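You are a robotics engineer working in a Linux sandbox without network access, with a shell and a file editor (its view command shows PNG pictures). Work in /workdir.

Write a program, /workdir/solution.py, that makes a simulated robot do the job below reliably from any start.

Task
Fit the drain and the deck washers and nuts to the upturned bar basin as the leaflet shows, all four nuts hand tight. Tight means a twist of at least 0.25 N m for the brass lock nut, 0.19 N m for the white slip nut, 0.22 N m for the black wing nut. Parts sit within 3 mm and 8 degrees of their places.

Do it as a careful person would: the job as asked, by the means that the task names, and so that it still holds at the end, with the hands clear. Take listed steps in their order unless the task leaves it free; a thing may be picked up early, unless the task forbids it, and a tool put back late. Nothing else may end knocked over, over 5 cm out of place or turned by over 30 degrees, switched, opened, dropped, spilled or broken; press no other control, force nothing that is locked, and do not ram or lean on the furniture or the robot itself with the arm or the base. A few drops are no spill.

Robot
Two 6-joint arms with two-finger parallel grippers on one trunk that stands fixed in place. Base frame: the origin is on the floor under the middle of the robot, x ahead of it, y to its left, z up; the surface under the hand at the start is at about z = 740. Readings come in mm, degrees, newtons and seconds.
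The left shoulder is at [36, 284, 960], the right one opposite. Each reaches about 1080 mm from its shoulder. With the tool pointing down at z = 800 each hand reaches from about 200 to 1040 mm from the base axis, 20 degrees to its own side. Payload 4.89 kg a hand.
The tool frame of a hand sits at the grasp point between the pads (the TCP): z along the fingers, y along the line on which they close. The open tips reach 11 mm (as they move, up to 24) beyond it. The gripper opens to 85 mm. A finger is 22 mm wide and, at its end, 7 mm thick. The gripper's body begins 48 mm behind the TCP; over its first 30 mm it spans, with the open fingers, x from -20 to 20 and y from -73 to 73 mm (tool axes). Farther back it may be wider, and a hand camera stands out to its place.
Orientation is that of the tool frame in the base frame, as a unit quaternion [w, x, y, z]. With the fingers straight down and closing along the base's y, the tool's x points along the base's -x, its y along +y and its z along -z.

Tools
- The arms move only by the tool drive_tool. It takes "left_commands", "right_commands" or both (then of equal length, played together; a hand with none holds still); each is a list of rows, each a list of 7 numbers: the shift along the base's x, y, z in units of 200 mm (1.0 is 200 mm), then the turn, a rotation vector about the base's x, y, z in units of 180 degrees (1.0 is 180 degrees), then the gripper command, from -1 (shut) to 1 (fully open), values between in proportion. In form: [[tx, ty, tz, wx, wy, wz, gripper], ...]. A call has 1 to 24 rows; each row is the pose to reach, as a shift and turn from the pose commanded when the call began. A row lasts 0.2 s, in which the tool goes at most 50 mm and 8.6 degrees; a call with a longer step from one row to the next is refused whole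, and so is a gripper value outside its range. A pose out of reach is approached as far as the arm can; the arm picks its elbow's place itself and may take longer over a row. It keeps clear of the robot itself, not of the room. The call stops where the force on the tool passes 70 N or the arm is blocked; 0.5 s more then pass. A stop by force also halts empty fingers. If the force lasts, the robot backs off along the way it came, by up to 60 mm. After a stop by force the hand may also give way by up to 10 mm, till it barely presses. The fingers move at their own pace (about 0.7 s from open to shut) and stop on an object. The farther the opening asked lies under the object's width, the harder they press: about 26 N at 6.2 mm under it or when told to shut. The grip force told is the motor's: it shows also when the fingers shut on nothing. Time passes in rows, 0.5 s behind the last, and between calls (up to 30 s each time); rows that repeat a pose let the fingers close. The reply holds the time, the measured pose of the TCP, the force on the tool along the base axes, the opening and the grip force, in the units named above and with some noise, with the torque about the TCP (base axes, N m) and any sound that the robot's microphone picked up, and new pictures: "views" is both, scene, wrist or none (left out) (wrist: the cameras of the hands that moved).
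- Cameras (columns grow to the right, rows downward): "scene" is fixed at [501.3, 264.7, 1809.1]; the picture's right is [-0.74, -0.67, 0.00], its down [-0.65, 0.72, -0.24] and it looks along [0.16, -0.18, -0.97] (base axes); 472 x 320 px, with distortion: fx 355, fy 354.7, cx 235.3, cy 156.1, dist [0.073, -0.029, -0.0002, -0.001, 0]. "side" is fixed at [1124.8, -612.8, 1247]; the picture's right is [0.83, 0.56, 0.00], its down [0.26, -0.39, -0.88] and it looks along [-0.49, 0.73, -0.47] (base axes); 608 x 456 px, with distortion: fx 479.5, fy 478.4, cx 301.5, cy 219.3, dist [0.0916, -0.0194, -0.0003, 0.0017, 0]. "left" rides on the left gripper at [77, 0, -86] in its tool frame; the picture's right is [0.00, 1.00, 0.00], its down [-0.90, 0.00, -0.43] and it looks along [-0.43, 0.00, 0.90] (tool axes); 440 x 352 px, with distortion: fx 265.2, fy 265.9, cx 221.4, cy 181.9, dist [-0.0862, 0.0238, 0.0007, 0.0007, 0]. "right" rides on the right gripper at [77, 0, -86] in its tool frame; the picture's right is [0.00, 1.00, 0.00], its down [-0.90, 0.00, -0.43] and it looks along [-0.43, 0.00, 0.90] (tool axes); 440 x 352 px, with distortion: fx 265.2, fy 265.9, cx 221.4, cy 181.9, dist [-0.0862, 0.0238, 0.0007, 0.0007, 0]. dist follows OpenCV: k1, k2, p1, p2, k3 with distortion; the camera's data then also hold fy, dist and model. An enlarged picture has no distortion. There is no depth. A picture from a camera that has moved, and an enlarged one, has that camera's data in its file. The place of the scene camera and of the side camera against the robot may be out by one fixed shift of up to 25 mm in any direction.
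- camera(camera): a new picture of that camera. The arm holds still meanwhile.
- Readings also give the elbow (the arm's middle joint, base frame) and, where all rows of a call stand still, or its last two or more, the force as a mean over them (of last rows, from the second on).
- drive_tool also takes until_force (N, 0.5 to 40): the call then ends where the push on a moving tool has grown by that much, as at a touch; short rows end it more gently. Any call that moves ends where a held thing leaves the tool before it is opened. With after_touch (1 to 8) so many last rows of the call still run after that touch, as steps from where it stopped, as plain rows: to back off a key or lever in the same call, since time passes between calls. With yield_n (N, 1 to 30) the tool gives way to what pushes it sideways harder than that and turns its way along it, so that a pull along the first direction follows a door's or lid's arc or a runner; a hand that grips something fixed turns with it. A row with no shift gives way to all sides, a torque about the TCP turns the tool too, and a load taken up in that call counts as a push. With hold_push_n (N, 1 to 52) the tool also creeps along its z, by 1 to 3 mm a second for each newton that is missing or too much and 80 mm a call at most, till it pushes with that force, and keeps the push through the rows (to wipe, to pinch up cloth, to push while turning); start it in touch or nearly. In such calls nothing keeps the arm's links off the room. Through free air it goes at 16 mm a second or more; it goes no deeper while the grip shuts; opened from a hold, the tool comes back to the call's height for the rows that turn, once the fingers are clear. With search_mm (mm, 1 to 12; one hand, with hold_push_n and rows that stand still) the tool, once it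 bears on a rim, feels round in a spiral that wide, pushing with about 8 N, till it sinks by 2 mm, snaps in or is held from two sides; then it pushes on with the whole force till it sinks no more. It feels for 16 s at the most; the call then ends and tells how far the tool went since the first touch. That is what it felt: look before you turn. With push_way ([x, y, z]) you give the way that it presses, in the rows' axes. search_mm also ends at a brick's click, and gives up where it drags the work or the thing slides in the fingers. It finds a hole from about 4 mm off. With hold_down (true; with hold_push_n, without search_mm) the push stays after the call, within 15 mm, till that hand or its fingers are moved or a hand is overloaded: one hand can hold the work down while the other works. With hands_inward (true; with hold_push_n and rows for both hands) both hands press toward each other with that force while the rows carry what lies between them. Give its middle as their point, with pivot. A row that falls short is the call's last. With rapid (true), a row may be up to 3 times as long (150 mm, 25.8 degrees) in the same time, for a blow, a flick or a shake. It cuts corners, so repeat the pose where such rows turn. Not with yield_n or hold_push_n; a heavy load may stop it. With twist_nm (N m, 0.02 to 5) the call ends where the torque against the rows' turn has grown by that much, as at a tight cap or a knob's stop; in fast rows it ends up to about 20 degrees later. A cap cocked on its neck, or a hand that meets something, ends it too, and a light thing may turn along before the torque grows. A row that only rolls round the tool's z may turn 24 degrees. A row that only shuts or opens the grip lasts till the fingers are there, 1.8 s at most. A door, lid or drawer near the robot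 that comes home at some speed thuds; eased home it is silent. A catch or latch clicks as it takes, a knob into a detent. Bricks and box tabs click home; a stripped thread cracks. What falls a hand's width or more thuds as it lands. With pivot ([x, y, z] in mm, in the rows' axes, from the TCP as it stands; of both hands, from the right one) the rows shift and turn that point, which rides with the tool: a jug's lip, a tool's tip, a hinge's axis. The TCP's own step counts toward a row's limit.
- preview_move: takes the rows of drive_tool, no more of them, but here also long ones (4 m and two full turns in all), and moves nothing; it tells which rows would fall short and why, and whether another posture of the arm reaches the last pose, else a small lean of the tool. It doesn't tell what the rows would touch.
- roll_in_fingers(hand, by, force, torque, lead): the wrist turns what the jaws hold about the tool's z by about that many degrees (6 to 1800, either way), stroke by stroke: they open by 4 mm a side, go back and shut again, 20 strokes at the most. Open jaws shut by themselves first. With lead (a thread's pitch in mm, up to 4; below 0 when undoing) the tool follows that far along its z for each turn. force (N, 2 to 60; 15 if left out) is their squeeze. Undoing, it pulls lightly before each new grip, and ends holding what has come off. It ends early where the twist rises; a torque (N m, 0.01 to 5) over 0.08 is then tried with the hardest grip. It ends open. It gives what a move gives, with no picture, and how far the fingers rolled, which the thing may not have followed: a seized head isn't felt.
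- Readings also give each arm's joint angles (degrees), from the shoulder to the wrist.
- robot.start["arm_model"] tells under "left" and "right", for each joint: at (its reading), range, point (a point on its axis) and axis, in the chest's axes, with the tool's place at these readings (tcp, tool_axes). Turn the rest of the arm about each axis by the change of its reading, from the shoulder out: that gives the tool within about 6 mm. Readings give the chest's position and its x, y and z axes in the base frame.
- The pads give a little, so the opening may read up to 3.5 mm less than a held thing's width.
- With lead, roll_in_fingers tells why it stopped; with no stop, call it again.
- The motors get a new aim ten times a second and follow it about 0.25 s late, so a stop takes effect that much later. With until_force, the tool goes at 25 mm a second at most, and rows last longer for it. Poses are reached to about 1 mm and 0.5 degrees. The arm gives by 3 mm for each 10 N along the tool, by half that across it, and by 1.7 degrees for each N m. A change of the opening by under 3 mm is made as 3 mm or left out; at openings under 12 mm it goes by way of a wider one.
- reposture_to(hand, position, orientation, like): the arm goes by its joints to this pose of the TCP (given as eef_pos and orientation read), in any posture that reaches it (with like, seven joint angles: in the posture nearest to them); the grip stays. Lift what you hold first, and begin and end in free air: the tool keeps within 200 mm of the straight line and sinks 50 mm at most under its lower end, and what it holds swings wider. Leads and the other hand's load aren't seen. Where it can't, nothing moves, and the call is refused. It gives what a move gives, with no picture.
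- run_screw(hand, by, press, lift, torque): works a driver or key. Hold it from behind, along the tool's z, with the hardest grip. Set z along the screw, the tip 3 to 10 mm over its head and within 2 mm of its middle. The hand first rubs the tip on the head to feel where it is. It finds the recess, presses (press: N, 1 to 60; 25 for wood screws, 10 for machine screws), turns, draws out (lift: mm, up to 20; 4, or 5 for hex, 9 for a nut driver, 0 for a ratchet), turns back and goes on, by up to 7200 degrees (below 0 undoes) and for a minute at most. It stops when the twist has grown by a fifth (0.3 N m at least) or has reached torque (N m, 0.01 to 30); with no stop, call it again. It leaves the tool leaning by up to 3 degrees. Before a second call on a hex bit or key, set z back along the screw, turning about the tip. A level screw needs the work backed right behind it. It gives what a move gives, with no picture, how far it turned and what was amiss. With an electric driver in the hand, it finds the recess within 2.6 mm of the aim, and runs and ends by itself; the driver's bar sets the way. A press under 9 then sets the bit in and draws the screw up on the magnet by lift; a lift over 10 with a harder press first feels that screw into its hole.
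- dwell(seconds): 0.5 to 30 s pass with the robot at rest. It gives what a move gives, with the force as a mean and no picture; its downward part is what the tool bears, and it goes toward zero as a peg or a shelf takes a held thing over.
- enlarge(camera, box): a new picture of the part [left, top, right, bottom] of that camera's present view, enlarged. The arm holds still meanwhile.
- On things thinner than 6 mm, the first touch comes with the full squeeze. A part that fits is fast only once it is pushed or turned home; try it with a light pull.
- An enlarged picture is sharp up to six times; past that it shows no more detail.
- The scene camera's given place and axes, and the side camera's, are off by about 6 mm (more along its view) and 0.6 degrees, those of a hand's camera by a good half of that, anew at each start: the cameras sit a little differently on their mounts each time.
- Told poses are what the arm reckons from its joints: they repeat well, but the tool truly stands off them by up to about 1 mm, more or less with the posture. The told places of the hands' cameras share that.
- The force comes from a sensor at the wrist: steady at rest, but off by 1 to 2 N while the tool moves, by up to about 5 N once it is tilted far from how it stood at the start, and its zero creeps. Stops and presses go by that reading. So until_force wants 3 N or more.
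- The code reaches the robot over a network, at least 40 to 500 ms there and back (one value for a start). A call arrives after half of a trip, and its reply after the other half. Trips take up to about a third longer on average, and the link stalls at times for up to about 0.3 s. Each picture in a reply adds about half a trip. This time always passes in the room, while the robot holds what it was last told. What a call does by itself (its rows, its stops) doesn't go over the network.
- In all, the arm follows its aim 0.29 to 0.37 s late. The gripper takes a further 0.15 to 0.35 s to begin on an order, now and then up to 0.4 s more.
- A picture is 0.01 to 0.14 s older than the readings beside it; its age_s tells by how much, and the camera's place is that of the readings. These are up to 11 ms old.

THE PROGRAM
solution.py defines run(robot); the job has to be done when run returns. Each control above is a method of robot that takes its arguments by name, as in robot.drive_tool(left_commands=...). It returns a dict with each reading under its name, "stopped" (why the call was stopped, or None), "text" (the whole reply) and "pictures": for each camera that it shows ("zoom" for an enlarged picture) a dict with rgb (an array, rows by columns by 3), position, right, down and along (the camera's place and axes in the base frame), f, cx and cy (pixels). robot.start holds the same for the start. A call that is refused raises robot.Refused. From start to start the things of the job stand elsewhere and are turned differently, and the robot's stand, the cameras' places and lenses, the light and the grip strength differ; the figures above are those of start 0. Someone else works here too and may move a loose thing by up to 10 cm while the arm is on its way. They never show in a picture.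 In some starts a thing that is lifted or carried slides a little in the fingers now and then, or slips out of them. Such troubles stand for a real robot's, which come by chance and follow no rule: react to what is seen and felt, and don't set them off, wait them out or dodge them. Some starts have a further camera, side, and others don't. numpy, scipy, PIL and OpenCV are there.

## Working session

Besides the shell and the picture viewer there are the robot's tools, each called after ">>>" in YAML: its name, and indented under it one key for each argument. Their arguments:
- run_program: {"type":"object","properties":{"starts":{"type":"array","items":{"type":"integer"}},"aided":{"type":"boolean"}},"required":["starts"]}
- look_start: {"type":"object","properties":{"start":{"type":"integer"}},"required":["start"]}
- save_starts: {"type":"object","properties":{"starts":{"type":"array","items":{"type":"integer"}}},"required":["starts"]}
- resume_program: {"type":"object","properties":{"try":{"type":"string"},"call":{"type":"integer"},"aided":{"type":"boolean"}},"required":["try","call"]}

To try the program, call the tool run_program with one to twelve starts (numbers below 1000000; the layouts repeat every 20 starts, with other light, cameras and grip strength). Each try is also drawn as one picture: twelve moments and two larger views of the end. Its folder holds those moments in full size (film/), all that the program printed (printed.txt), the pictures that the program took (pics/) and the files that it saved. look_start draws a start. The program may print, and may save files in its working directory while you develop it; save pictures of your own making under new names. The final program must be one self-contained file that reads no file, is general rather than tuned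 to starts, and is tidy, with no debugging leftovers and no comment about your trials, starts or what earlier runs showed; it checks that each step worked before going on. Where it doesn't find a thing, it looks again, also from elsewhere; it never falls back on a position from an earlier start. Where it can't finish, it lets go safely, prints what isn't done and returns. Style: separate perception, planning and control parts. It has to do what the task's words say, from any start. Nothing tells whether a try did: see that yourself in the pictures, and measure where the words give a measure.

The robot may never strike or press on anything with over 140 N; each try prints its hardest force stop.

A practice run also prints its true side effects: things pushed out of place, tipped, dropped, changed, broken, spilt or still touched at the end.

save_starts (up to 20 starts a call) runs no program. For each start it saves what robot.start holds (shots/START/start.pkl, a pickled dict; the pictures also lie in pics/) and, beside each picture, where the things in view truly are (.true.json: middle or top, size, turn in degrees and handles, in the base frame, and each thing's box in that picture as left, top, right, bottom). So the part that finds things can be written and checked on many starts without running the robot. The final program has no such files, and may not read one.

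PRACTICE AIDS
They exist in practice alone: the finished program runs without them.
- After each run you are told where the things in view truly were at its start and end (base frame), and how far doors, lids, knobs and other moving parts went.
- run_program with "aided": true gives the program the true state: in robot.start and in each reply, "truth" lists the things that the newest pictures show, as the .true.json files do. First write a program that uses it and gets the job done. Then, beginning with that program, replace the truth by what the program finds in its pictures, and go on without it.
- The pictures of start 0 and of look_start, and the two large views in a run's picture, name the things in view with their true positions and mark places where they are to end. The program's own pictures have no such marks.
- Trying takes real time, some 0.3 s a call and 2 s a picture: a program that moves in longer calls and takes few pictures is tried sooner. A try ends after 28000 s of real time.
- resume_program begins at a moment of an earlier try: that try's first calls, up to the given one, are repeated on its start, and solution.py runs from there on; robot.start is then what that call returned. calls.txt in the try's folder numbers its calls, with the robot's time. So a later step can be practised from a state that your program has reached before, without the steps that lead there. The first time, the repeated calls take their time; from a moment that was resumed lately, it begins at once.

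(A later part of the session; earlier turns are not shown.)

```bash
cd /workdir && cat src/40_control.py src/50_job.py
```

```text
# ======================================================================================
# Control
# ======================================================================================

class Trouble(Exception):
    """A step did not go as planned; the message says how."""


class Shortfall(Trouble):
    """A move ended early though nothing was in its way."""


class Arm:
    """One arm, with its gripper and its camera."""
    MAX_ROWS = 24
    PARTED = "left the tool"

    def __init__(self, robot, side):
        self.robot, self.side = robot, side
        self.kinematics = Kinematics(robot.start, side)
        self.correction = np.zeros(6)       # of the camera on its mount
        self.held = None                    # a Ring in the tool frame
        self.lost_at = None                 # where a held part left the fingers
        self._read(robot.start)
        self.aim = self.pose                # the commanded pose
        self.asked_gap = min(FULL_GAP, self.gap)
        self.lens = robot.start["pictures"][side]
        self.mount = self.pose.inverse().then(told_pose(self.lens))

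    def _read(self, reply):
        def reading(name):
            return np.array(reply[f"{self.side}_{name}"], float)

        self.reply = reply
        self.pose = Pose(reading("eef_pos"), Rotation.from_quat(np.roll(reading("orientation"), -1)).as_matrix())
        self.force, self.torque = reading("wrist_force"), reading("torque")
        self.gap = float(reading("finger_gap"))

    def drive(self, poses, gap=None, **options):
        """One call through these poses.  Gives why it was stopped, or None."""
        self.asked_gap = self.asked_gap if gap is None else float(np.clip(gap, 0.0, FULL_GAP))
        rows = [[*((pose.p - self.aim.p) / 200.0), *(rotvec_of(pose.R @ self.aim.R.T) / 180.0),
                 2 * self.asked_gap / FULL_GAP - 1] for pose in poses]
        try:
            self._read(self.robot.drive_tool(**{f"{self.side}_commands": np.array(rows).tolist()}, **options))
        except self.robot.Refused as refusal:
            raise Trouble(f"a move of the {self.side} arm was refused: {refusal}") from refusal
        stopped = self.reply["stopped"]
        self.aim = self.pose if stopped or "hold_push_n" in options else poses[-1]
        if self.held is not None and self.PARTED in (stopped or ""):
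            self.rest(1.0)
        self.check_grip()
        return stopped

    def grips(self, kind):
        """Whether the fingers stand as they do on a part of this kind."""
        return kind.width - 4.5 < self.gap < (kind.width if kind.offset else 2 * kind.radius) + 3.0

    def check_grip(self):
        if self.held is not None and self.gap < self.asked_gap + 2.0:
            lost, self.held = self.holding(), None
            self.lost_at = lost.centre
            raise Trouble(f"the {lost.kind.name} slipped out of the {self.side} hand")

    def follow(self, poses, **options):
        for first in range(0, len(poses), self.MAX_ROWS):
            stopped = self.drive(poses[first:first + self.MAX_ROWS], **options)
            if stopped:
                return stopped
        return None

    def move(self, goal, step=40.0):
        """Straight to goal through free air."""
        try:
            self.move_through(line(self.aim, goal, step))
        except Shortfall:
            self.move_through(line(self.aim, goal, step))

    def move_through(self, poses):
        stopped = self.follow(poses)
        if stopped and self.PARTED not in stopped:
            raise Trouble(f"the {self.side} arm was stopped: {stopped}")
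        error = self.pose.p - self.aim.p
        twist = rotvec_of(self.pose.R @ self.aim.R.T)
        if stopped or np.linalg.norm(error) > 5.0 or np.linalg.norm(twist) > 2.5:
            self.aim = self.pose
            raise Shortfall(f"the {self.side} arm fell short of its pose")
        self.aim = Pose(self.aim.p + 0.25 * error, rotation(0.25 * twist) @ self.aim.R)

    def feel(self, goal, force=4.0, step=1.5):
        """Slowly toward goal until something is touched.  Gives whether it was."""
        return self.follow(line(self.aim, goal, step), until_force=force) is not None

    def creep(self, goal):
        """Slowly to goal through air that should be free; back again if it is not."""
        start = self.aim
        if self.feel(goal, 6.0, 30.0):
            self.move(start, 15.0)
            raise Trouble(f"the {self.side} hand met something on its way")

    def push_down(self, force, rows=8, **options):
        self.drive([self.aim] * rows, hold_push_n=force, push_way=[0.0, 0.0, -1.0], **options)

    def ease_off(self, height):
        """Rise from what the hand presses on.  The commanded pose is known again once it is free."""
        self.drive(line(self.aim, self.aim.shifted(height * UP), 10.0))
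        self.aim = self.pose

    def set_gap(self, gap):
        self.drive([self.aim], gap)

    def rest(self, seconds=0.5):
        """Stand still, so that force and torque are read as means."""
        self._read(self.robot.dwell(seconds=seconds))

    def twist_about(self, point):
        """The torque at rest about the vertical through a point."""
        self.rest()
        return float(self.torque[2] + np.cross(self.pose.p - point, self.force)[2] / 1000.0)

    def snap(self, box):
        reply = self.robot.enlarge(camera=self.side, box=[int(round(edge)) for edge in box])
        view = View(reply["pictures"]["zoom"], self.correction)
        self.pose = view.told.then(self.mount.inverse())
        return view

    def look_at(self, point, half_size):
        """An enlarged picture that shows this much round a point."""
        local = self.pose.to_local(point) - CAMERA_ON_TOOL
        ahead = max(20.0, local @ [-0.43, 0.0, 0.903])
        ray = np.array([local[1], local @ [-0.903, 0.0, -0.43]]) / ahead
        bend = 1 + self.lens["dist"][0] * min(1.0, ray @ ray)
        middle = [self.lens["cx"], self.lens["cy"]] + self.lens["f"] * ray * bend
        limit = np.array(self.lens["rgb"].shape[1::-1]) / 2
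        half = limit * np.clip(self.lens["f"] * half_size / ahead / limit[1], 1 / 6, 1.0)
        middle = np.clip(middle, half, 2 * limit - half)
        return self.snap(np.r_[middle - half, middle + half])

    def points(self):
        """The skin of the hand and of what it holds, in the tool frame."""
        hand = hand_points(round(self.gap))
        return hand if self.held is None else np.vstack([hand, ring_points(self.held)])

    def holding(self):
        """The held ring in the base frame."""
        return Ring(self.held.kind, self.pose.to_base(self.held.centre), self.pose.R @ self.held.axis)


# ======================================================================================
# The job
# ======================================================================================

PART_COUNTS = Counter(step.kind for step in LEAFLET)
WIDE_BOX = (96, 30, 346, 230)                   # the part of a hand's picture that its fingers leave free
WIDE_AIM = np.array([-26.0, 0.0, 311.0])        # where the middle of that part looks, in the tool frame
PATCHES = [(x, y) for y, xs in ((170, (590, 860)), (470, (860, 590)), (-470, (590, 860)), (-170, (860, 590)))
           for x in xs]
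MORE_PATCHES = [(x, y) for y, xs in ((0, (720, 520, 930)), (320, (930, 720, 520)), (600, (560, 780)),
                                     (-320, (520, 720, 930)), (-600, (780, 560))) for x in xs]


class Workbench:
    """The two arms and what they know of the table: moving about and looking."""

    def __init__(self, robot):
        self.arms = [Arm(robot, side) for side in ("left", "right")]
        self.scene = Scene()
        self.table = TableMap(self.scene.floor)
        self.posts = []         # sightings of the drain and the shanks, until the basin is known
        self.glances = {}       # the first wide picture of each point that was scanned
        self.uncorrected = []   # an arm, a view and a ring each, seen before that arm was calibrated

    def travel(self, arm, goal):
        """Take an arm to goal, round whatever stands in the way.  The other arm makes room first."""
        for other in self.arms:
            if other is not arm:
                self.park(other)
        self._route(arm, goal)

    def _route(self, arm, goal):
        route = plan_route(self.scene, arm.kinematics, arm.aim, goal, arm.points())
        if route is None:
            raise Trouble(f"the {arm.side} arm has no free way")
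        poses, last = [], arm.aim
        for corner, laps in route[:2]:
            if laps or not last.near(corner):
                poses += line(last, corner, laps=laps) + [corner]
            last = corner
        if poses:
            arm.move_through(poses[:-1])
        if not last.near(goal):
            arm.creep(goal)

    def park(self, arm):
        place = np.array([430.0, np.copysign(430.0, arm.kinematics.base[1]), self.scene.floor + 350.0])
        if np.linalg.norm(arm.aim.p - place) > 10.0:
            self._route(arm, Pose(place, tool_axes(0.0)))

    def arms_by_nearness(self, point):
        return sorted(self.arms, key=lambda arm: flat_distance(arm.kinematics.base, point))

    def wide_look(self, point, height=10.0):
        """A wide picture of the table round a point, and the arm that took it; or None."""
        target = np.r_[point[:2], self.scene.floor + height]
        arms = sorted(self.arms_by_nearness(target), key=lambda arm: arm.held is not None)
        for arm, pitch, yaw in product(arms, (0.0, 8.0, 16.0, 24.0, 32.0), (0.0, 25.0, -25.0)):
            pose = hand_at(target, tool_axes(yaw, pitch), WIDE_AIM)
            if arm.kinematics.reaches([pose]) and self.scene.clearance([pose], arm.points()) > 22.0:
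                self.travel(arm, pose)
                if arm.held is None and arm.asked_gap < FULL_GAP:
                    arm.set_gap(FULL_GAP)
                return arm, arm.snap(WIDE_BOX)
        return None

    def scan(self, point, height=10.0):
        """Look over the table round a point, and bring the scene up to date with what is there."""
        look = self.wide_look(point, height)
        if look is None:
            return
        arm, view = look
        scene = self.scene
        self.table.enter(view)
        kinds = [kind for kind in PART_COUNTS if self.unfitted(kind)] + ([] if scene.drain else [DRAIN, SHANK])
        spots = [spot for spot in find_parts(view, scene.floor, kinds)
                 if all(ring_distance(other, spot[0].centre[None])[0] > 8.0 for other in scene.fitted)]
        for known in scene.loose + self.posts:
            again = [spot for spot in spots for ring in spot
                     if ring.kind is known.kind and flat_distance(ring.centre, known.centre) < 9.0]
            if again and known.tilt < 8.0 and known.support > 0.6:
                spots.remove(again[0])
            elif known in scene.loose and not known.toppled and view.shows(view.outline(known)[0], 6.0).all() \
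                    and sees(scene, arm.pose, known):
                scene.loose.remove(known)
                spots += [] if again else [[known]]
        for spot in spots:
            self.confirm(arm, spot)
        earlier = self.glances.setdefault(tuple(point[:2]), view)
        if earlier is not view and np.linalg.norm(earlier.told.p - view.told.p) < 15.0:
            earlier.correct(arm.correction)
            self.inspect_changes(earlier, view)

    def confirm(self, arm, guesses):
        """Tell from a closer picture which of these rings is at a spot, and enter it in the scene."""
        view = arm.look_at(guesses[0].centre, guesses[0].kind.radius + 24.0)
        rings = [measure_ring(view, guess, 10.0, 4.0, 15.0 if len(guess.kind.edges) > 1 else 0.01) for guess in guesses]
        rings = [ring for ring in rings if ring is not None]
        if not any(ring.support > 0.8 and ring.tilt < 8.0 for ring in rings):
            place = self.scene.ground(guesses[0].middle) + 6.0 * UP
            askew = [match_poses(view, resting_poses(guess.kind, place), 18.0) for guess in guesses if guess.kind in PART_COUNTS]
            rings += [ring for ring in askew if ring is not None and ring.support > 0.62]
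        debug("confirm", [(guess.kind.name, guess.support) for guess in guesses], [(ring.kind.name, ring.centre, ring.tilt, ring.support) for ring in rings])
        self.enter(arm, view, [ring for ring in rings if ring.support > (0.7 if ring.kind is TAILPIECE else 0.55)])

    def enter(self, arm, view, rings):
        """Enter in the scene the clearest of the rings that a thing in this view may be.  Gives it, or None."""
        rings = [ring for ring in rings if ring.kind not in PART_COUNTS or self.scene.may_hold(ring)]
        if not rings:
            return None
        ring = max(rings, key=lambda r: r.support)
        things = self.scene.loose if ring.kind in PART_COUNTS else self.posts
        things[:] = [other for other in things
                     if other.kind is not ring.kind or flat_distance(other.middle, ring.middle) > 25.0] + [ring]
        if ring.kind.wings and not ring.toppled:
            ring.wings = wing_heading(view, ring)[0]
        if not arm.correction.any():
            self.uncorrected.append((arm, view, ring))
            if ring.kind.rail and all(flat_distance(other.centre, ring.centre) > 20.0 for other, _ in self.scene.rails):
                self.scene.rails.append((ring, rail_heading(view, ring)))
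        return ring

    def inspect_changes(self, before, after):
        """While a part is missing, look at what has newly turned up between two wide pictures."""
        known = [after.project(ring.middle) for ring in self.scene.loose + self.scene.fitted]
        pixels = new_spots(before, after, self.scene.floor + 10.0) if self.missing() else []
        for pixel in [pixel for pixel in pixels if all(np.linalg.norm(pixel - other) > 18.0 for other in known)][:3]:
            if self.missing():
                self.inspect(self.scene.ground_seen(after, pixel), self.missing(), by_size(150.0, 50.0))

    def inspect(self, place, kinds, yaws):
        """Look straight down on a place for a part of these kinds, however it may lie.  Gives it, or None."""
        mark = Ring(SHANK, place + 20.0 * UP)
        for arm in self.arms_by_nearness(place):
            for pose in looking_poses(self.scene, arm.kinematics, mark, arm.points(), yaws, [(55.0, 0.0, 150.0)]):
                self.travel(arm, pose)
                view = arm.look_at(mark.centre, 30.0 + max(max(kind.radius, kind.height / 2) for kind in kinds))
                rings = [match_poses(view, resting_poses(kind, place + rise * UP), 35.0)
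                         for kind, rise in product(kinds, (0.0, RAIL_HEIGHT))]
                rings = [ring for ring in rings if ring is not None]
                debug("inspect", place, [(ring.kind.name, ring.middle, ring.tilt, heading(ring.axis), ring.support) for ring in rings])
                rings = [ring for ring in rings if ring.support > (0.28 if ring.toppled else 0.55)]
                return self.enter(arm, view, [flange_last(view, ring) if ring.kind is TAILPIECE and ring.toppled
                                              and not ring.inverted else ring for ring in rings])
        return None

    def unfitted(self, kind):
        return PART_COUNTS[kind] - sum(ring.kind is kind for ring in self.scene.fitted)

    def missing(self):
        known = self.scene.loose + [arm.held for arm in self.arms if arm.held is not None]
        return [kind for kind in PART_COUNTS if sum(ring.kind is kind for ring in known) < self.unfitted(kind)]

    def search(self, near):
        """Look for the parts that are missing, first round the given point and then everywhere."""
        def nearest(points):
            return sorted(points, key=lambda point: flat_distance(point, near))

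        around = [near[:2] + 100.0 * direction(yaw)[:2] for yaw in (90.0, 0.0, -90.0, 180.0)]
        for point in nearest(self.glances)[:3] + nearest(PATCHES)[:3] + around + nearest(PATCHES)[3:] + nearest(MORE_PATCHES):
            if not self.missing():
                return
            self.scan(point)

    def place_basin(self):
        """Take a drain and two shanks that stand as they do on the basin, if such were seen."""
        drains, shanks = ([ring for ring in self.posts if ring.kind is kind] for kind in (DRAIN, SHANK))
        for drain, pair in product(drains, combinations(shanks, 2)):
            if abs(flat_distance(pair[0].centre, pair[1].centre) - 2 * SHANK_V) < 15.0 and all(
                    abs(flat_distance(drain.centre, shank.centre) - np.hypot(SHANK_U, SHANK_V)) < 15.0 for shank in pair):
                self.scene.drain, self.scene.shanks, self.posts = drain, list(pair), []
                return

    def place_leaflet(self):
        """The leaflet is the broad thing that covers the table behind the basin."""
        cells = self.table.cells.reshape(-1, 3)
        ahead, aside = (cells - self.scene.drain.centre)[:, :2].T
        behind = (self.scene.distances(cells) > 20.0) & (ahead > 100.0) & (np.abs(aside) < 380.0)
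        patch = self.table.covered_patch(behind.reshape(self.table.seen.shape))
        if patch is not None:
            front = patch[patch[:, 0] < patch[:, 0].min() + 90.0]
            self.scene.leaflet = (front[:, 0].min(), front[:, 1].min(), front[:, 1].max())

    def find_basin(self):
        """Look round each post that was seen for those that were not, and then everywhere."""
        def looks():
            for post in sorted(self.posts, key=lambda ring: -ring.support)[:3]:
                for kind, yaw in product((SHANK,) if post.kind is DRAIN else (DRAIN, SHANK), (90.0, 180.0, -90.0, 0.0)):
                    yield post.centre + 130.0 * direction(yaw), kind.height

        for point, height in chain(looks(), product(MORE_PATCHES, [SHANK.height]), looks()):
            if self.scene.drain:
                return
            self.scan(point, height)
            self.place_basin()
        if not self.scene.drain:
            raise Trouble("the basin was not found")

    def survey(self):
        """Find the basin, the leaflet and all the parts."""
        for patch in PATCHES:
            self.scan(patch)
            self.place_basin()
        self.find_basin()
        self.scene.loose = [ring for ring in self.scene.loose if self.scene.may_hold(ring)]
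        for patch in MORE_PATCHES:
            if self.missing():
                self.scan(patch)
        self.place_leaflet()

    def calibrate(self, arm):
        """Find how the hand's camera sits on its mount, from several views of one ring."""
        def merit(ring):
            return ring.support - abs(flat_distance(ring.centre, arm.kinematics.base) - 600.0) / 1000.0

        rings = [ring for ring in self.scene.loose if ring.kind in (DECK_WASHER, SLIP_NUT, RED_RING, GASKET, WING_NUT)
                 and ring.tilt < 8.0] + [self.scene.drain]
        for leeway, guess in product((0.0, 30.0, 90.0), sorted(rings, key=merit, reverse=True)):
            poses = calibration_poses(self.scene, arm.kinematics, guess, arm.points(), leeway)
            if poses is None:
                continue
            views, found = [], []
            for pose in poses:
                self.travel(arm, pose)
                view = arm.look_at(guess.centre, guess.kind.edges[0] + 14.0)
                ring = measure_ring(view, Ring(guess.kind, guess.centre), 16.0, 20.0)
                if ring is None:
                    break
                views.append(view)
                found.append(ring)
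            else:
                correction, centre, miss = calibrate_camera(views, found, self.scene.floor + guess.kind.lying_height)
                debug("calibrated", arm.side, guess.kind.name, correction, centre, miss)
                if miss < 1.3:
                    self.apply_correction(arm, correction)
                    return
        raise Trouble(f"the {arm.side} camera could not be calibrated")

    def apply_correction(self, arm, correction):
        """Correct a camera, and with it the places of the things that it has seen so far."""
        arm.correction = correction
        for _, view, ring in (entry for entry in self.uncorrected if entry[0] is arm):
            local = view.camera.to_local(ring.centre)
            view.correct(correction)
            ring.centre = view.camera.to_base(local)
            level = self.scene.floor + ring.kind.lying_height
            if ring.kind in (DRAIN, SHANK) or abs(ring.centre[2] - level) < 4.0:
                ring.centre = view.on_level([view.project(ring.centre)], level)[0]

    def close_look(self, ring, arms, level_doubt=3.0, tilt_doubt=0.01):
        """The ring as one of these arms sees it from close by, or None; up to three views are tried."""
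        tries = 0
        for arm in arms:
            yaws = [wrap(arm.aim.yaw + turn) for turn in by_size(150.0, 50.0)]
            for pose in looking_poses(self.scene, arm.kinematics, ring, arm.points(), yaws):
                self.travel(arm, pose)
                view = arm.look_at(ring.centre, ring.kind.edges[0] + 14.0)
                seen = measure_ring(view, ring, 12.0, level_doubt, tilt_doubt, any_tint=True)
                if seen is not None and seen.support > 0.5:
                    if ring.kind.wings:
                        seen.wings = wing_heading(view, seen)[0]
                    return seen
                tries += 1
                if tries == 3:
                    return None
        return None

    def refind_basin(self):
        """Look where the basin stands now, and move there what is known of it."""
        scene = self.scene
        caps = [scene.cap_of(post) for post in [scene.drain] + scene.shanks]
        sightings = []
        for cap in caps:
            look = self.wide_look(cap.centre, min(150.0, cap.centre[2] - scene.floor))
            rings = find_rings(look[1], Ring(cap.kind, cap.centre), 130.0, 3, 2.0, 0.01) if look else []
            sightings.append([ring.centre for ring in rings])
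        move = match_layout([cap.centre for cap in caps], sightings)
        debug("basin", move and (move.p, move.yaw), sightings)
        if move is None:
            raise Trouble("the basin was not found again")
        for ring in [scene.drain] + scene.shanks + scene.fitted:
            ring.centre = move.to_base(ring.centre)
```

```bash
cd /workdir && cat src/60_fitter.py src/90_run.py dev/build.sh dev/drop.py
```

```text
class Handler(Workbench):
    """Takes parts up and puts them down."""

    def __init__(self, robot):
        super().__init__(robot)
        self.failed_yaws = {kind: [] for kind in PART_COUNTS}

    def grasps(self, parts, pitches=PITCHES):
        """Ways to take one of these parts, by the order of the pitches: the part, the arm and the grasp."""
        for pitch, ring in product(pitches, parts):
            for arm in self.arms_by_nearness(ring.centre):
                grasp = plan_grasp(self.scene, arm.kinematics, ring, pitch, self.failed_yaws[ring.kind])
                if grasp:
                    yield ring, arm, grasp

    def take(self, ring, arm, grasp):
        """Look at a part from close by, grip it and lift it."""
        kind = ring.kind
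        arm.set_gap(grasp.opening)
        self.travel(arm, grasp_pose(ring, grasp.yaw, grasp.pitch).shifted(HOVER * approach(ring)))
        self.failed_yaws[kind].append(grasp.yaw)
        self.scene.loose.remove(ring)
        arm.lost_at = ring.middle
        if not ring.toppled:
            seen = measure_ring(arm.look_at(ring.centre, kind.radius + 16.0), ring, 12.0, 2.0, 10.0)
            debug("hover", kind.name, arm.side, grasp.yaw, grasp.pitch, grasp.shallow, ring.centre, seen and (seen.centre, seen.tilt, seen.support))
            if seen is None:
                raise Trouble(f"the {kind.name} is not where it was")
            ring = Ring(kind, seen.centre, seen.axis if seen.tilt > 4.0 else UP)
        pose = grasp_pose(ring, grasp.yaw, grasp.pitch)
        try:
            self.close_on(arm, ring, pose, grasp)
        finally:
            if arm.held is None:
                arm.set_gap(grasp.opening)
                arm.move(pose.shifted(HOVER * approach(ring)), 15.0)
        arm.lost_at = None
        self.failed_yaws[kind].clear()

    def close_on(self, arm, ring, pose, grasp):
        """Lower the open fingers round a part by feel, grip it, and see that it comes up with them."""
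        kind, way = ring.kind, approach(ring)
        arm.move(pose.shifted((HOVER if ring.toppled else 32.0) * way))
        bottom = pose.shifted((-2.5 if kind.offset else 0.0) * way)
        met = arm.feel(pose.shifted((5.0 + grasp.shallow) * way), 5.0, 4.0) or arm.feel(bottom, 3.0, 1.0)
        show(arm, f"down {met} {(arm.pose.p - pose.p) @ way:.1f}")
        if met and (arm.pose.p - pose.p) @ way > max(2.0, grasp.shallow - 1.0):
            raise Trouble(f"the fingers met something on their way to the {kind.name}")
        arm.set_gap(kind.width - 8.0)
        if not arm.grips(kind):
            raise Trouble(f"the fingers missed the {kind.name}")
        arm.held = Ring(kind, arm.pose.to_local(ring.centre), ring.axis @ arm.pose.R)
        arm.move(pose.shifted(35.0 * UP), 20.0)
        if not ring.toppled and not self.check_hold(arm):
            arm.feel(pose, 3.5, 2.5)
            self.let_go(arm)
            raise Trouble(f"the {kind.name} did not sit well in the fingers")

    def check_hold(self, arm):
        """Measure how the part sits in the fingers.  Gives whether it showed there."""
        kind = arm.held.kind
        view = arm.look_at(arm.holding().centre, kind.radius + 12.0)
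        seen = measure_ring(view, arm.holding(), 8.0, 2.0, 8.0, any_tint=True)
        debug("held", seen and (arm.pose.to_local(seen.centre) - arm.held.centre, angle_between(seen.axis, arm.holding().axis), seen.support), "gap", arm.gap)
        if seen is not None:
            arm.held = Ring(kind, arm.pose.to_local(seen.centre), seen.axis @ arm.pose.R)
        return seen is not None

    def let_go(self, arm):
        ring, arm.held = arm.held, None
        arm.set_gap(max(arm.gap, ring.kind.width) + 9.0)

    def suitable(self, ring, suits):
        """Whether a part may be left so: a toppled one must be free to be tipped up."""
        return any(self.grasps([ring], TIPPING_PITCHES[:2])) if ring.toppled else suits(ring)

    def put_down(self, arm, suits=lambda ring: True):
        """Put the held part on a bare place of the table that suits."""
        kind, here = arm.held.kind, arm.pose.p
        size = max(kind.radius, kind.height / 2)
        places = self.table.clear_cells(size + 22.0)
        places = places[self.scene.distances(places + 6.0 * UP) > size + 45.0]
        ways = (way for place in sorted(places, key=lambda place: flat_distance(place, here) + abs(place[0] - 650.0))[::3]
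                for way in set_down_poses(self.scene, arm.kinematics, arm.held, arm.points(), place))
        ring, pose = next((way for way in ways if self.suitable(way[0], suits)), (None, None))
        if ring is None:
            raise Trouble(f"there is no room to put the {kind.name} down")
        self.travel(arm, pose.shifted(30.0 * UP))
        arm.feel(pose.shifted(12.0 * UP), 4.0, 4.0) or arm.feel(pose.shifted(-8.0 * UP), 3.5, 1.25)
        show(arm, f"put {ring.middle} {ring.tilt:.0f} {arm.pose.p[2] - pose.p[2]:.1f}")
        self.let_go(arm)
        self.scene.loose.append(ring)
        arm.move(arm.aim.shifted((25.0 + size) * UP), 20.0)

    def move_aside(self, ring, suits=lambda ring: True):
        """Take a part to a free place.  A toppled one is tipped by a quarter turn on the way, if
        there is room for that."""
        if ring.toppled:
            self.scene.loose.remove(ring)
            across = [wrap(heading(ring.axis) + turn) for turn in (90.0, -90.0, 0.0, 180.0)]
            seen = self.inspect(self.scene.ground(ring.middle), [ring.kind], across)
            if seen is None or not seen.toppled:
                return
            ring = seen
        for choice in self.grasps([ring], TIPPING_PITCHES if ring.toppled else PITCHES):
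            debug("aside", ring.kind.name, ring.middle, ring.tilt, choice[1].side, choice[2])
            self.take(*choice)
            self.put_down(choice[1], suits)
            return
        raise Trouble(f"no way was found to take the {ring.kind.name}")


class Fitter(Handler):
    """Does the steps of the leaflet."""
    ATTEMPTS = 8

    def __init__(self, robot):
        super().__init__(robot)
        self.placed = {}        # for each step, the part that has been put on
        self.done = []

    def post_of(self, step):
        """What the part is lowered on to."""
        if step.post is SHANK:
            return self.scene.shanks[step.shank]
        return next(ring for ring in [self.scene.drain] + self.scene.fitted if ring.kind is step.post)

    def choose(self, step, parts):
        """One of these parts, the arm that can take it to its place, and the grasp; or None."""
        post = self.post_of(step)
        parts = sorted((ring for ring in parts if not ring.toppled and not self.scene.burden_on(ring)),
                       key=lambda ring: flat_distance(ring.centre, post.centre))
        for ring, arm, grasp in self.grasps(parts):
            if plan_seat(self.scene, arm.kinematics, as_gripped(ring.kind, grasp.pitch), post, step):
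                return ring, arm, grasp
        return None

    def make_way(self, step, parts):
        """Move what hinders the taking of these parts, or else one of them to where it can be taken."""
        loose = self.scene.loose
        for ring, other in product(parts, list(loose)):
            if other is not ring and flat_distance(ring.centre, other.centre) < 130.0:
                loose.remove(other)
                helps = self.choose(step, [ring])
                loose.append(other)
                if helps:
                    return self.move_aside(other, lambda moved: flat_distance(moved.centre, ring.centre) > 110.0)
        ring = parts[0]
        burden = self.scene.burden_on(ring)
        return self.move_aside(burden) if burden else self.move_aside(ring, lambda moved: self.choose(step, [moved]))

    def fetch(self, step):
        """Find a part for this step and take it.  Gives the arm that holds it."""
        def parts():
            return [ring for ring in self.scene.loose if ring.kind is step.kind]

        near = self.post_of(step).centre
        for _ in range(self.ATTEMPTS):
            if not parts():
                self.search(near)
            if not parts():
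                raise Trouble(f"the {step.kind.name} was not found")
            near, before = (self.choose(step, parts()) or parts())[0].middle, list(self.scene.loose)
            self.scan(near)
            if not unchanged(before, self.scene.loose):
                self.search(near)
            elif choice := self.choose(step, parts()):
                self.take(*choice)
                return choice[1]
            else:
                self.make_way(step, parts())
        raise Trouble(f"the {step.kind.name} could not be taken")

    def line_up(self, arm, step, post):
        """Bring the held part over its post.  Gives the yaw and the lowest height for its foot."""
        plan = plan_seat(self.scene, arm.kinematics, arm.held, post, step)
        if plan is None:
            self.put_down(arm)
            raise Trouble(f"the {step.kind.name} can't be put on as it was held")
        yaw, low = plan
        self.travel(arm, sighting_pose(self.scene, arm.kinematics, arm.held, post, step, yaw))
        seen = measure_ring(arm.look_at(post.centre, post.kind.edges[0] + 14.0), post, 12.0, 0.3)
        debug("post", yaw, low, post.centre, seen and (seen.centre - post.centre, seen.support))
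        if seen is None:
            self.refind_basin()
            raise Trouble(f"the {post.kind.name} was not where it had been")
        post.centre = np.r_[seen.centre[:2], post.centre[2]]
        if not self.check_hold(arm):
            self.put_down(arm)
            raise Trouble(f"the {step.kind.name} has shifted in the fingers")
        arm.move(over_post(self.scene, arm.held, post, step.entry + 18.0, yaw))
        arm.move(over_post(self.scene, arm.held, post, step.entry + 5.0, yaw))
        return yaw, low

    def lower(self, arm, step, post, yaw, low):
        """Take the held part down its post by feel, rubbing it over what it catches on.
        Gives whether it went far enough."""
        past = 4.0 if step.kind.offset or low < step.seat + 1.0 else 0.0
        goal = over_post(self.scene, arm.held, post, low - past, yaw)
        for _ in range(4):
            touched = arm.feel(goal, 3.5, 1.25)
            debug("lowered", arm.holding().foot[2] - self.scene.floor, touched, arm.force)
            if not touched or arm.holding().foot[2] - self.scene.floor <= step.carry:
                return True
            arm.push_down(5.0, 2, search_mm=2.5)
            debug("searched", arm.holding().foot - post.centre * [1, 1, 0] - self.scene.floor * UP, arm.reply["stopped"])
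            if arm.aim.p[2] < goal.p[2] + 1.0:
                return True
            goal = arm.aim.shifted((goal.p[2] - arm.aim.p[2]) * UP)
        return False

    def put_on(self, arm, step):
        post = self.post_of(step)
        yaw, low = self.line_up(arm, step, post)
        top = over_post(self.scene, arm.held, post, step.entry + 18.0, yaw).p[2]
        went_on = self.lower(arm, step, post, yaw, low)
        if went_on:
            self.let_go(arm)
            height = step.seat + step.kind.height + (THREAD_LENGTH if step.twist else 0.0)
            self.placed[step] = Ring(step.kind, np.r_[post.centre[:2], self.scene.floor + height])
            self.scene.fitted.append(self.placed[step])
        arm.move(arm.aim.shifted((top - arm.aim.p[2]) * UP), 20.0)
        if not went_on:
            raise Trouble(f"the {step.kind.name} did not go on")

    def sight(self, step, arms):
        """Look at the top of what stands on the step's post.  Gives that ring as it is seen."""
        cap = self.scene.cap_of(self.post_of(step))
        seen = self.close_look(cap, arms, 3.0, 5.0 if len(cap.kind.edges) > 1 else 0.01)
        debug("sight", cap.kind.name, seen and (seen.centre - cap.centre, seen.tilt, seen.support))
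        if seen is None:
            self.refind_basin()
            raise Trouble(f"the {cap.kind.name} is not to be seen in its place")
        return seen

    def last_used_first(self):
        return sorted(self.arms, key=lambda arm: -arm.aim.p[0])

    def press_home(self, step):
        """Press on the part with the finger tips, harder while it stands too high, unless it is a
        nut.  Gives how far over its seat it then stands."""
        ring = self.placed[step]
        seat = self.scene.floor + step.seat + ring.kind.height
        for pitch, arm in product(TURNING_PITCHES, self.last_used_first()):
            yaw = plan_touch(self.scene, arm.kinematics, ring, pitch, arm.aim.yaw)
            if yaw is not None:
                break
        else:
            raise Trouble(f"no hand can touch the {ring.kind.name}")
        ring.centre = np.r_[self.sight(step, [arm]).centre[:2], seat]
        pose = touch_pose(ring, yaw, pitch)
        above = pose.shifted(12.0 * UP)
        standoff = above.shifted(-45.0 * pose.R[:, 2])
        arm.set_gap(ring.kind.touch)
        self.travel(arm, standoff)
        arm.feel(above, 4.0, 3.0) or arm.feel(pose.shifted(-3.5 * UP), 4.0, 1.25)
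        debug("touch", arm.side, pitch, yaw, arm.pose.p[2] - pose.p[2], arm.force)
        for force in () if step.twist else (10.0, 20.0, 30.0, 42.0):
            if arm.pose.p[2] - pose.p[2] > 0.8:
                arm.push_down(force)
                debug("pushed", force, arm.pose.p - pose.p)
        error = arm.pose.p[2] - pose.p[2]
        ring.centre = ring.centre + max(0.0, error) * UP
        arm.ease_off(20.0)
        arm.move(standoff, 20.0)
        return error

    def turn(self, arm, strokes, nut, step, start, by, rate, **options):
        """Turn the gripped nut by this angle, following its thread.  Gives the yaw reached and
        whether something ended the turn."""
        def top_after(angle):
            sunk = angle * THREAD_PITCH / 360.0
            return np.r_[nut.centre[:2], max(nut.centre[2] + sunk, self.scene.floor + step.seat + nut.kind.height)]

        count = int(np.ceil(abs(by) / rate))
        stopped = arm.follow([strokes.pose(top_after(angle), start + angle)
                              for angle in by * np.arange(1, count + 1) / count], **options)
        done = by / 2 + wrap(arm.aim.yaw - start - by / 2)
        nut.centre = top_after(done)
        return start + done, stopped is not None

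    def free_twists(self, arm, strokes, nut, yaw):
        """What the wrist reads along a stroke with the fingers open: the yaws, and a twist for each."""
        yaws = np.linspace(strokes.last, strokes.first, 7 if strokes.pitch else 3)
        twists = []
        for goal in yaws:
            yaw = self.swing(arm, strokes, nut, yaw, goal)
            twists.append(arm.twist_about(nut.centre))
        debug("free", list(twists))
        return yaws, np.array(twists)

    def swing(self, arm, strokes, nut, start, end):
        """Take the open hand round the nut to another yaw."""
        count = int(np.ceil(abs(end - start) / strokes.rate))
        if abs(end - start) > 1.0:
            arm.move_through([strokes.pose(nut.centre, yaw) for yaw in np.linspace(start, end, count + 1)[1:]])
        return end

    def stroke(self, arm, strokes, nut, step, yaw, free, careful):
        """One forward stroke with the nut gripped: fast while it turns freely, and by small steps
        once it resists.  Gives the yaw reached and the greatest twist that the nut bore."""
        creep = arm.twist_about(nut.centre) - np.interp(yaw, *free)
        arm.set_gap(nut.kind.width - 8.0)
        gripped, most, stiff = arm.grips(nut.kind), 0.0, careful
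        while gripped and yaw > strokes.last + 2.0 and most < TWIST_AIM * step.twist:
            if stiff:
                yaw = self.turn(arm, strokes, nut, step, yaw, -3.5, 3.5)[0]
                twist = arm.twist_about(nut.centre) - np.interp(yaw, *free) - creep
                most = max(most, twist)
                debug("   twist", yaw, twist, most, arm.gap)
            else:
                drift = free[1][free[0] < yaw].max() - np.interp(yaw, *free)
                yaw, stiff = self.turn(arm, strokes, nut, step, yaw, strokes.last - yaw, min(strokes.rate, 12.0),
                                       twist_nm=0.18 + max(0.0, drift))
        arm.set_gap(strokes.opening)
        if not gripped:
            raise Trouble(f"the fingers missed the {nut.kind.name}")
        if most:
            debug("   after", arm.twist_about(nut.centre) - np.interp(yaw, *free) - creep, creep)
        return yaw, most

    def screw_down(self, step):
        """Turn the nut, stroke by stroke, until it bears well over the twist at which it is tight."""
        nut = self.placed[step]
        for pitch, arm in product(TURNING_PITCHES, self.last_used_first()):
            strokes = plan_strokes(self.scene, arm.kinematics, nut, step, pitch)
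            if strokes:
                break
        else:
            raise Trouble(f"no hand can turn the {nut.kind.name}")
        seen = self.sight(step, [arm])
        nut.centre = np.r_[seen.centre[:2], seen.centre[2] if seen.kind is nut.kind else nut.centre[2]]
        start = strokes.first - ((strokes.first - seen.wings) % 180.0 if nut.kind is WING_NUT else 0.0)
        debug("screw", arm.side, strokes.pitch, strokes.first, strokes.last, start, nut.centre)
        yaw = (strokes.first + strokes.last) / 2
        pose = strokes.pose(nut.centre, yaw)
        arm.set_gap(strokes.opening)
        self.travel(arm, pose.shifted(-45.0 * pose.R[:, 2]))
        arm.creep(pose)
        twists, turns = [0.0], 0.0
        try:
            free = self.free_twists(arm, strokes, nut, yaw)
            yaw = strokes.first
            while turns < 9.0 and not tight(twists, step):
                self.swing(arm, strokes, nut, yaw, start)
                yaw, twist = self.stroke(arm, strokes, nut, step, start, free, turns > 6.0)
                twists.append(twist)
                turns += (start - yaw) / 360.0
                start = strokes.first
        finally:
            arm.move(arm.aim.shifted(-45.0 * arm.aim.R[:, 2]), 15.0)
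        debug("twists", turns, twists, nut.centre[2] - self.scene.floor - step.seat - nut.kind.height)
        if not tight(twists, step):
            raise Trouble(f"the {nut.kind.name} did not get tight")

    def secure(self, step):
        """Screw or press the part home, and check that it sits where it belongs."""
        ring = self.placed[step]
        if step.twist:
            self.screw_down(step)
        if ring.kind.touch:
            error = self.press_home(step)
        else:
            seen = self.sight(step, self.last_used_first())
            error = max(abs(seen.centre[2] - ring.centre[2]) - 1.0, seen.tilt / 3.0)
        debug("SECURED", ring.kind.name, error)
        if abs(error) > SEAT_TOLERANCE:
            raise Trouble(f"the {ring.kind.name} is {abs(error):.1f} mm off its seat")

    def recover(self):
        """Bring what is known up to date after a trouble."""
        for arm in self.arms:
            if arm.lost_at is not None:
                near, arm.lost_at = arm.lost_at, None
                self.search(near)

    def fit(self, step):
        """Do one step of the leaflet, over again where it fails."""
        for _ in range(self.ATTEMPTS):
            try:
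                self.recover()
                if step not in self.placed:
                    holder = next((arm for arm in self.arms if arm.held is not None), None)
                    if holder is not None and holder.held.kind is not step.kind:
                        self.put_down(holder)
                        holder = None
                    self.put_on(holder or self.fetch(step), step)
                self.secure(step)
            except Trouble as trouble:
                print(f"Trying again: {trouble}.")
                troubled(self)
            else:
                self.done.append(step)
                return
        raise Trouble(f"the {step.kind.name} could not be fitted")

    def withdraw(self):
        """Put down whatever is held and take the hands clear."""
        for arm in self.arms:
            with suppress(Trouble):
                if arm.held is not None:
                    self.put_down(arm)
            with suppress(Trouble):
                self.park(arm)


def tight(twists, step):
    """Whether the twists of the strokes so far make the nut tight.  Where the fingers slip
    before the twist aimed at, a smaller margin has to do."""
    enough = sum(twist > TWIST_LEAST * step.twist for twist in twists)
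    return twists[-1] >= TWIST_AIM * step.twist or enough >= 3


def run(robot):
    job = Fitter(robot)
    try:
        job.survey()
        for arm in job.arms:
            job.calibrate(arm)
        for step in LEAFLET:
            job.fit(step)
    except Trouble as trouble:
        print(f"Stopping: {trouble}.")
    job.withdraw()
    undone = [step.kind.name for step in LEAFLET if step not in job.done]
    print("Not done: " + ", ".join(undone) + "." if undone else "All parts are fitted and the four nuts are tight.")
#!/bin/bash
# usage: build.sh X.py [state.pkl]
cd /workdir; cat src/[0-8]*.py dev/dbg.py dev/$1 > solution.py
if [ -n "$2" ]; then echo "STATE='$(base64 -w0 $2)'" >> solution.py; python3 -c "
import pickle;print('resume at call',pickle.load(open('$2','rb'))['n'])"; fi
python3 -m py_compile solution.py
import dataclasses, random
def where(job,kind,tag):
    r=job.arms[0].robot; r.camera(camera='scene')
    debug('TRUTH',tag,[(np.array(t['centre']),t.get('tilt')) for t in r.last.get('truth',[]) if t['name']==kind.name])
def drop(job,arm,step,rng):
    post=job.post_of(step); plan=plan_seat(job.scene,arm.kinematics,arm.held,post,step)
    goal=sighting_pose(job.scene,arm.kinematics,arm.held,post,step,plan[0])
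    route=plan_route(job.scene,arm.kinematics,arm.aim,goal,arm.points())
    poses,last=[],arm.aim
    for corner,laps in route[:2]:
        if laps or not last.near(corner): poses+=line(last,corner,laps=laps)+[corner]
        last=corner
    poses=poses[:24]; k=min(len(poses)-1,rng.randint(1,6)); poses=poses[:k+4]
    rows=[[*((p.p-arm.aim.p)/200.),*(rotvec_of(p.R@arm.aim.R.T)/180.),2*min(85,(arm.asked_gap if i<k else arm.gap+8))/85-1] for i,p in enumerate(poses)]
    kind=arm.held.kind
    arm._read(arm.robot.drive_tool(**{arm.side+'_commands':np.array(rows).tolist()}))
    arm.aim=arm.pose if arm.reply['stopped'] else poses[-1]; arm.asked_gap=min(85,arm.gap)
    arm.held=None; arm.lost_at=arm.pose.p; arm.rest(1.5)
    job.park(arm); where(job,kind,f'dropped {kind.name} row {k}')
def get(job,step):
    for _ in range(4):
        try:
            job.recover()
            holder=next((a for a in job.arms if a.held is not None),None)
            if holder: job.put_down(holder)
            return job.fetch(step)
        except Trouble as t:
            debug('TROUBLE',t); troubled(job)
            if 'not found' in str(t): break
    return None
def run(robot):
    job=make(robot); rng=random.Random(int(robot.start['left_eef_pos'][0]*10))
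    job.survey()
    for arm in job.arms: job.calibrate(arm)
    res=[]
    for i,times in PLAN(rng):
        step=LEAFLET[i]
        if step.post not in (SHANK,DRAIN): step=dataclasses.replace(step,post=DRAIN,entry=173.,carry=167.,seat=165.)
        keep=None
        if PART_COUNTS[step.kind]==2:
            same=[r for r in job.scene.loose if r.kind is step.kind]
            if len(same)<2: continue
        arm=get(job,step); marks=''
        if arm is None: res.append(f'{i}:cannot'); continue
        if PART_COUNTS[step.kind]==2:
            keep=next(r for r in job.scene.loose if r.kind is step.kind); job.scene.loose.remove(keep); job.scene.fitted.append(keep)
        for _ in range(times):
            try: drop(job,arm,step,rng)
            except Trouble as t: debug('TROUBLE in drop',t)
            arm=get(job,step); marks+='+' if arm else '-'
            debug('RESULT',step.kind.name,bool(arm))
            if arm is None:
                where(job,step.kind,'failed'); job.scene.loose=[r for r in job.scene.loose if r.kind is not step.kind or job.scene.fitted.append(r)]
                if job.missing(): job.scene.fitted.append(Ring(step.kind,np.array([0,0,0.])))
                break
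        res.append(f'{i}:{marks}')
        if arm is not None:
            try: job.put_down(arm)
            except Trouble as t: debug('TROUBLE',t)
        if keep: job.scene.fitted.remove(keep); job.scene.loose.append(keep)
    print(*res)
```

```bash
cd /workdir && cat dev/dbg.py dev/lib.py dev/pics.py dev/t2.py dev/ed.py; cat dev/tmp_run.py | tail -5; ls runs | tail -12
```

```text
import pickle, base64, time, io
np.set_printoptions(precision=1,suppress=True,linewidth=220)
def _fmt(a):
    if isinstance(a,(float,np.floating)): return f'{a:.2f}'
    if isinstance(a,(tuple,list)): return '('+', '.join(_fmt(x) for x in a)+')'
    return str(a)
_N=[0,0.0]; _LOG=[None]; _print=print
def debug(*a):
    if _LOG[0] is None: _LOG[0]=open('log.txt','w')
    _print(f'[{_N[0]} {_N[1]:.0f}s]',*map(_fmt,a),file=_LOG[0],flush=True)
def print(*a): debug('PRINT',*a); _print(f'[{_N[0]}]',*map(_fmt,a))
class Spy:
    def __init__(s,r): s.r=r; s.start=r.start; s.Refused=r.Refused; s.truth={}; s.last={}
    def __getattr__(s,n):
        f=getattr(s.r,n)
        def g(**k):
            o=f(**k); _N[0]+=1; _N[1]=o.get('time_s',_N[1]); s.last=o
            for l in o['text'].split('\n'):
                if any(w in l for w in ('sound','heard','micro','crack','thud','click')): debug('TEXT',l)
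            if o.get('stopped') and not any(w in o['stopped'] for w in ('as was asked','amount asked','it sank')): debug('STOP',o['stopped'][:150],o.get('left_finger_gap'),o.get('right_finger_gap'))
            return o
        return g
_NAMED={k:v for k,v in list(globals().items()) if isinstance(v,Kind)}; _NAMED.update({f'step{i}':s for i,s in enumerate(LEAFLET)})
class _P(pickle.Pickler):
    def persistent_id(s,o):
        if isinstance(o,(Kind,Step)): return next(k for k,v in _NAMED.items() if v is o)
        if isinstance(o,Spy): return 'robot'
        if isinstance(o,type) and globals().get(o.__name__) is o and o.__module__==Kind.__module__: return 'class '+o.__name__
def save_state(b,name):
    import zlib
    b.uncorrected=[]
    for a in b.arms: a.reply={'stopped':None}; a.lens=dict(a.lens,rgb=np.zeros(a.lens['rgb'].shape,np.uint8))
    f=io.BytesIO(); _P(f).dump(_flat(b))
    pickle.dump(dict(n=_N[0],blob=zlib.compress(f.getvalue())),open(f'state_{name}.pkl','wb')); debug('STATE',name)
def _flat(o,memo=None):
    memo={} if memo is None else memo
    if id(o) in memo: return memo[id(o)][0]
    if isinstance(o,(Kind,Step,Spy)): return o
    if type(o).__module__==Kind.__module__ and hasattr(o,'__dict__') and not isinstance(o,type):
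        d={'__c':type(o).__name__}; memo[id(o)]=(d,o); d.update({k:_flat(v,memo) for k,v in o.__dict__.items()}); return d
    if isinstance(o,(list,tuple)): return type(o)(_flat(v,memo) for v in o)
    if type(o) is dict: return {k:_flat(v,memo) for k,v in o.items()}
    return o
def _unflat(o,memo):
    if id(o) in memo: return memo[id(o)]
    if type(o) is dict and '__c' in o:
        x=object.__new__(globals()[o['__c']]); memo[id(o)]=x
        x.__dict__.update({k:_unflat(v,memo) for k,v in o.items() if k!='__c'}); return x
    if isinstance(o,(list,tuple)): return type(o)(_unflat(v,memo) for v in o)
    if type(o) is dict: return {k:_unflat(v,memo) for k,v in o.items()}
    return o
def make(robot):
    import zlib
    spy=Spy(robot)
    if 'STATE' not in globals(): return Fitter(spy)
    st=pickle.loads(base64.b64decode(STATE)); _N[0]=st['n']
    class U(pickle.Unpickler):
        def persistent_load(s,k): return spy if k=='robot' else _NAMED[k]
    flat=U(io.BytesIO(zlib.decompress(st['blob']))).load(); b=_unflat(flat,{})
    return b
def show(a,tag=''): debug(tag,'p',a.pose.p,'yaw',a.pose.yaw,'F',a.force,'T',list(a.torque),'gap',a.gap,(a.reply['stopped'] or '')[:110])
def truth(b,word): debug('TRUTH',[(t['centre'],t['yaw'],t['tilt']) for t in b.arms[0].robot.last.get('truth',[]) if word in t['name']])
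def troubled(b): save_state(b,f'trouble{_N[0]}')
import sys,glob,pickle,time,json,base64
exec(''.join(open(f).read() for f in sorted(glob.glob('/workdir/src/[0-8]*.py')))+open('/workdir/dev/dbg.py').read())
from sheet import sheet
print=_print
def debug(*a): _print(*map(_fmt,a))
class Fake:
    Refused=Exception
    start=None
def load(path):
    global STATE
    STATE=base64.b64encode(open(path,'rb').read())
    return make(Fake())
def picture(png):
    d=json.load(open(png.replace('.png','.json'))); d['rgb']=cv2.imread(png)[...,::-1]; return d
import sys
from sheet import *
# usage: pics.py START:call,call ... [COLS]
items=[];cols=4
for a in sys.argv[1:]:
    if ':' not in a: cols=int(a); continue
    s,cs=a.split(':'); run=last(s) if '_' not in s else '/workdir/runs/'+s; z=zooms(run)
    for c in cs.split(','):
        if '-' in c: lo,hi=map(int,c.split('-')); items+=[(f'{s} {k}',z[k]) for k in z if lo<=k<=hi]
        else: k=max(k for k in z if k<=int(c)); items.append((f'{s} {k}',z[k]))
cols=min(cols,len(items)); w=min(440,1584//cols)
sheet([cv2.imread(f) for _,f in items],cols,path='/workdir/tmp/a.png',labels=[l for l,_ in items],size=(w,w*4//5))
from lib import *
from sheet import *
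def draw(v,r):
    im=np.ascontiguousarray(np.uint8(v.rgb[...,::-1]))
    if r is not None:
        for p in v.outline(r,True)[0]: cv2.circle(im,tuple(np.rint(p).astype(int)),1,(0,255,0),-1)
    return im
if __name__=='__main__':
  ims=[]
  for run,state,calls,kind,P in [('025_start210','024_start210/state_trouble163',None,WING_NUT,(780,359)),('026_start207','024_start207/state_trouble596',None,TAILPIECE,(752,-357)),
     ('024_start203','024_start203/state_trouble566',[15,56],TAIL_WASHER,(707,479)),('024_start207','024_start207/state_trouble596',[15,545],TAIL_WASHER,(548,405))]:
    j=load(f'../runs/{state}.pkl'); z=zooms('../runs/'+run); arm=j.arms_by_nearness(P)[0]
    for k in calls or z:
        v=View(picture(z[k]),arm.correction); t=time.time()
        r=match_poses(v,list(resting_poses(kind,np.array([P[0]+8,P[1]-6,740.]))),25)
        if r is not None and kind is TAILPIECE: r=flange_last(v,r)
        print(run,k,r and (r.middle,round(r.tilt),round(heading(r.axis)),round(r.support,2)),round(time.time()-t,1))
        ims.append(draw(v,r))
  sheet(ims,4,path='../tmp/a.png',size=(396,316))
def sub(path,a,b,n=1):
    path='/workdir/src/'+{'h':'00_head','g':'10_geometry','v':'20_perception','p':'30_planning','c':'40_control','j':'50_job','f':'60_fitter','r':'90_run'}[path]+'.py'
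    s=open(path).read(); assert a in s,(path,a); open(path,'w').write(s.replace(a,b,n))
def between(path,a,b,new):
    path='/workdir/src/'+{'h':'00_head','g':'10_geometry','v':'20_perception','p':'30_planning','c':'40_control','j':'50_job','f':'60_fitter','r':'90_run'}[path]+'.py'
    s=open(path).read(); i=s.index(a); j=s.index(b,i) if b else len(s); open(path,'w').write(s[:i]+new+s[j:])
            try: job.put_down(arm)
            except Trouble as t: debug('TROUBLE',t)
        if keep: job.scene.fitted.remove(keep); job.scene.loose.append(keep)
    print(*res)
PLAN=lambda rng:[(2,2),(8,2),(rng.choice([0,5]),1),(rng.choice([6,7,9]),1)]
024_start218
024_start219
025_start210
026_start207
027_start303
027_start305
027_start307
027_start309
027_start310
027_start312
027_start314
027_start316
```

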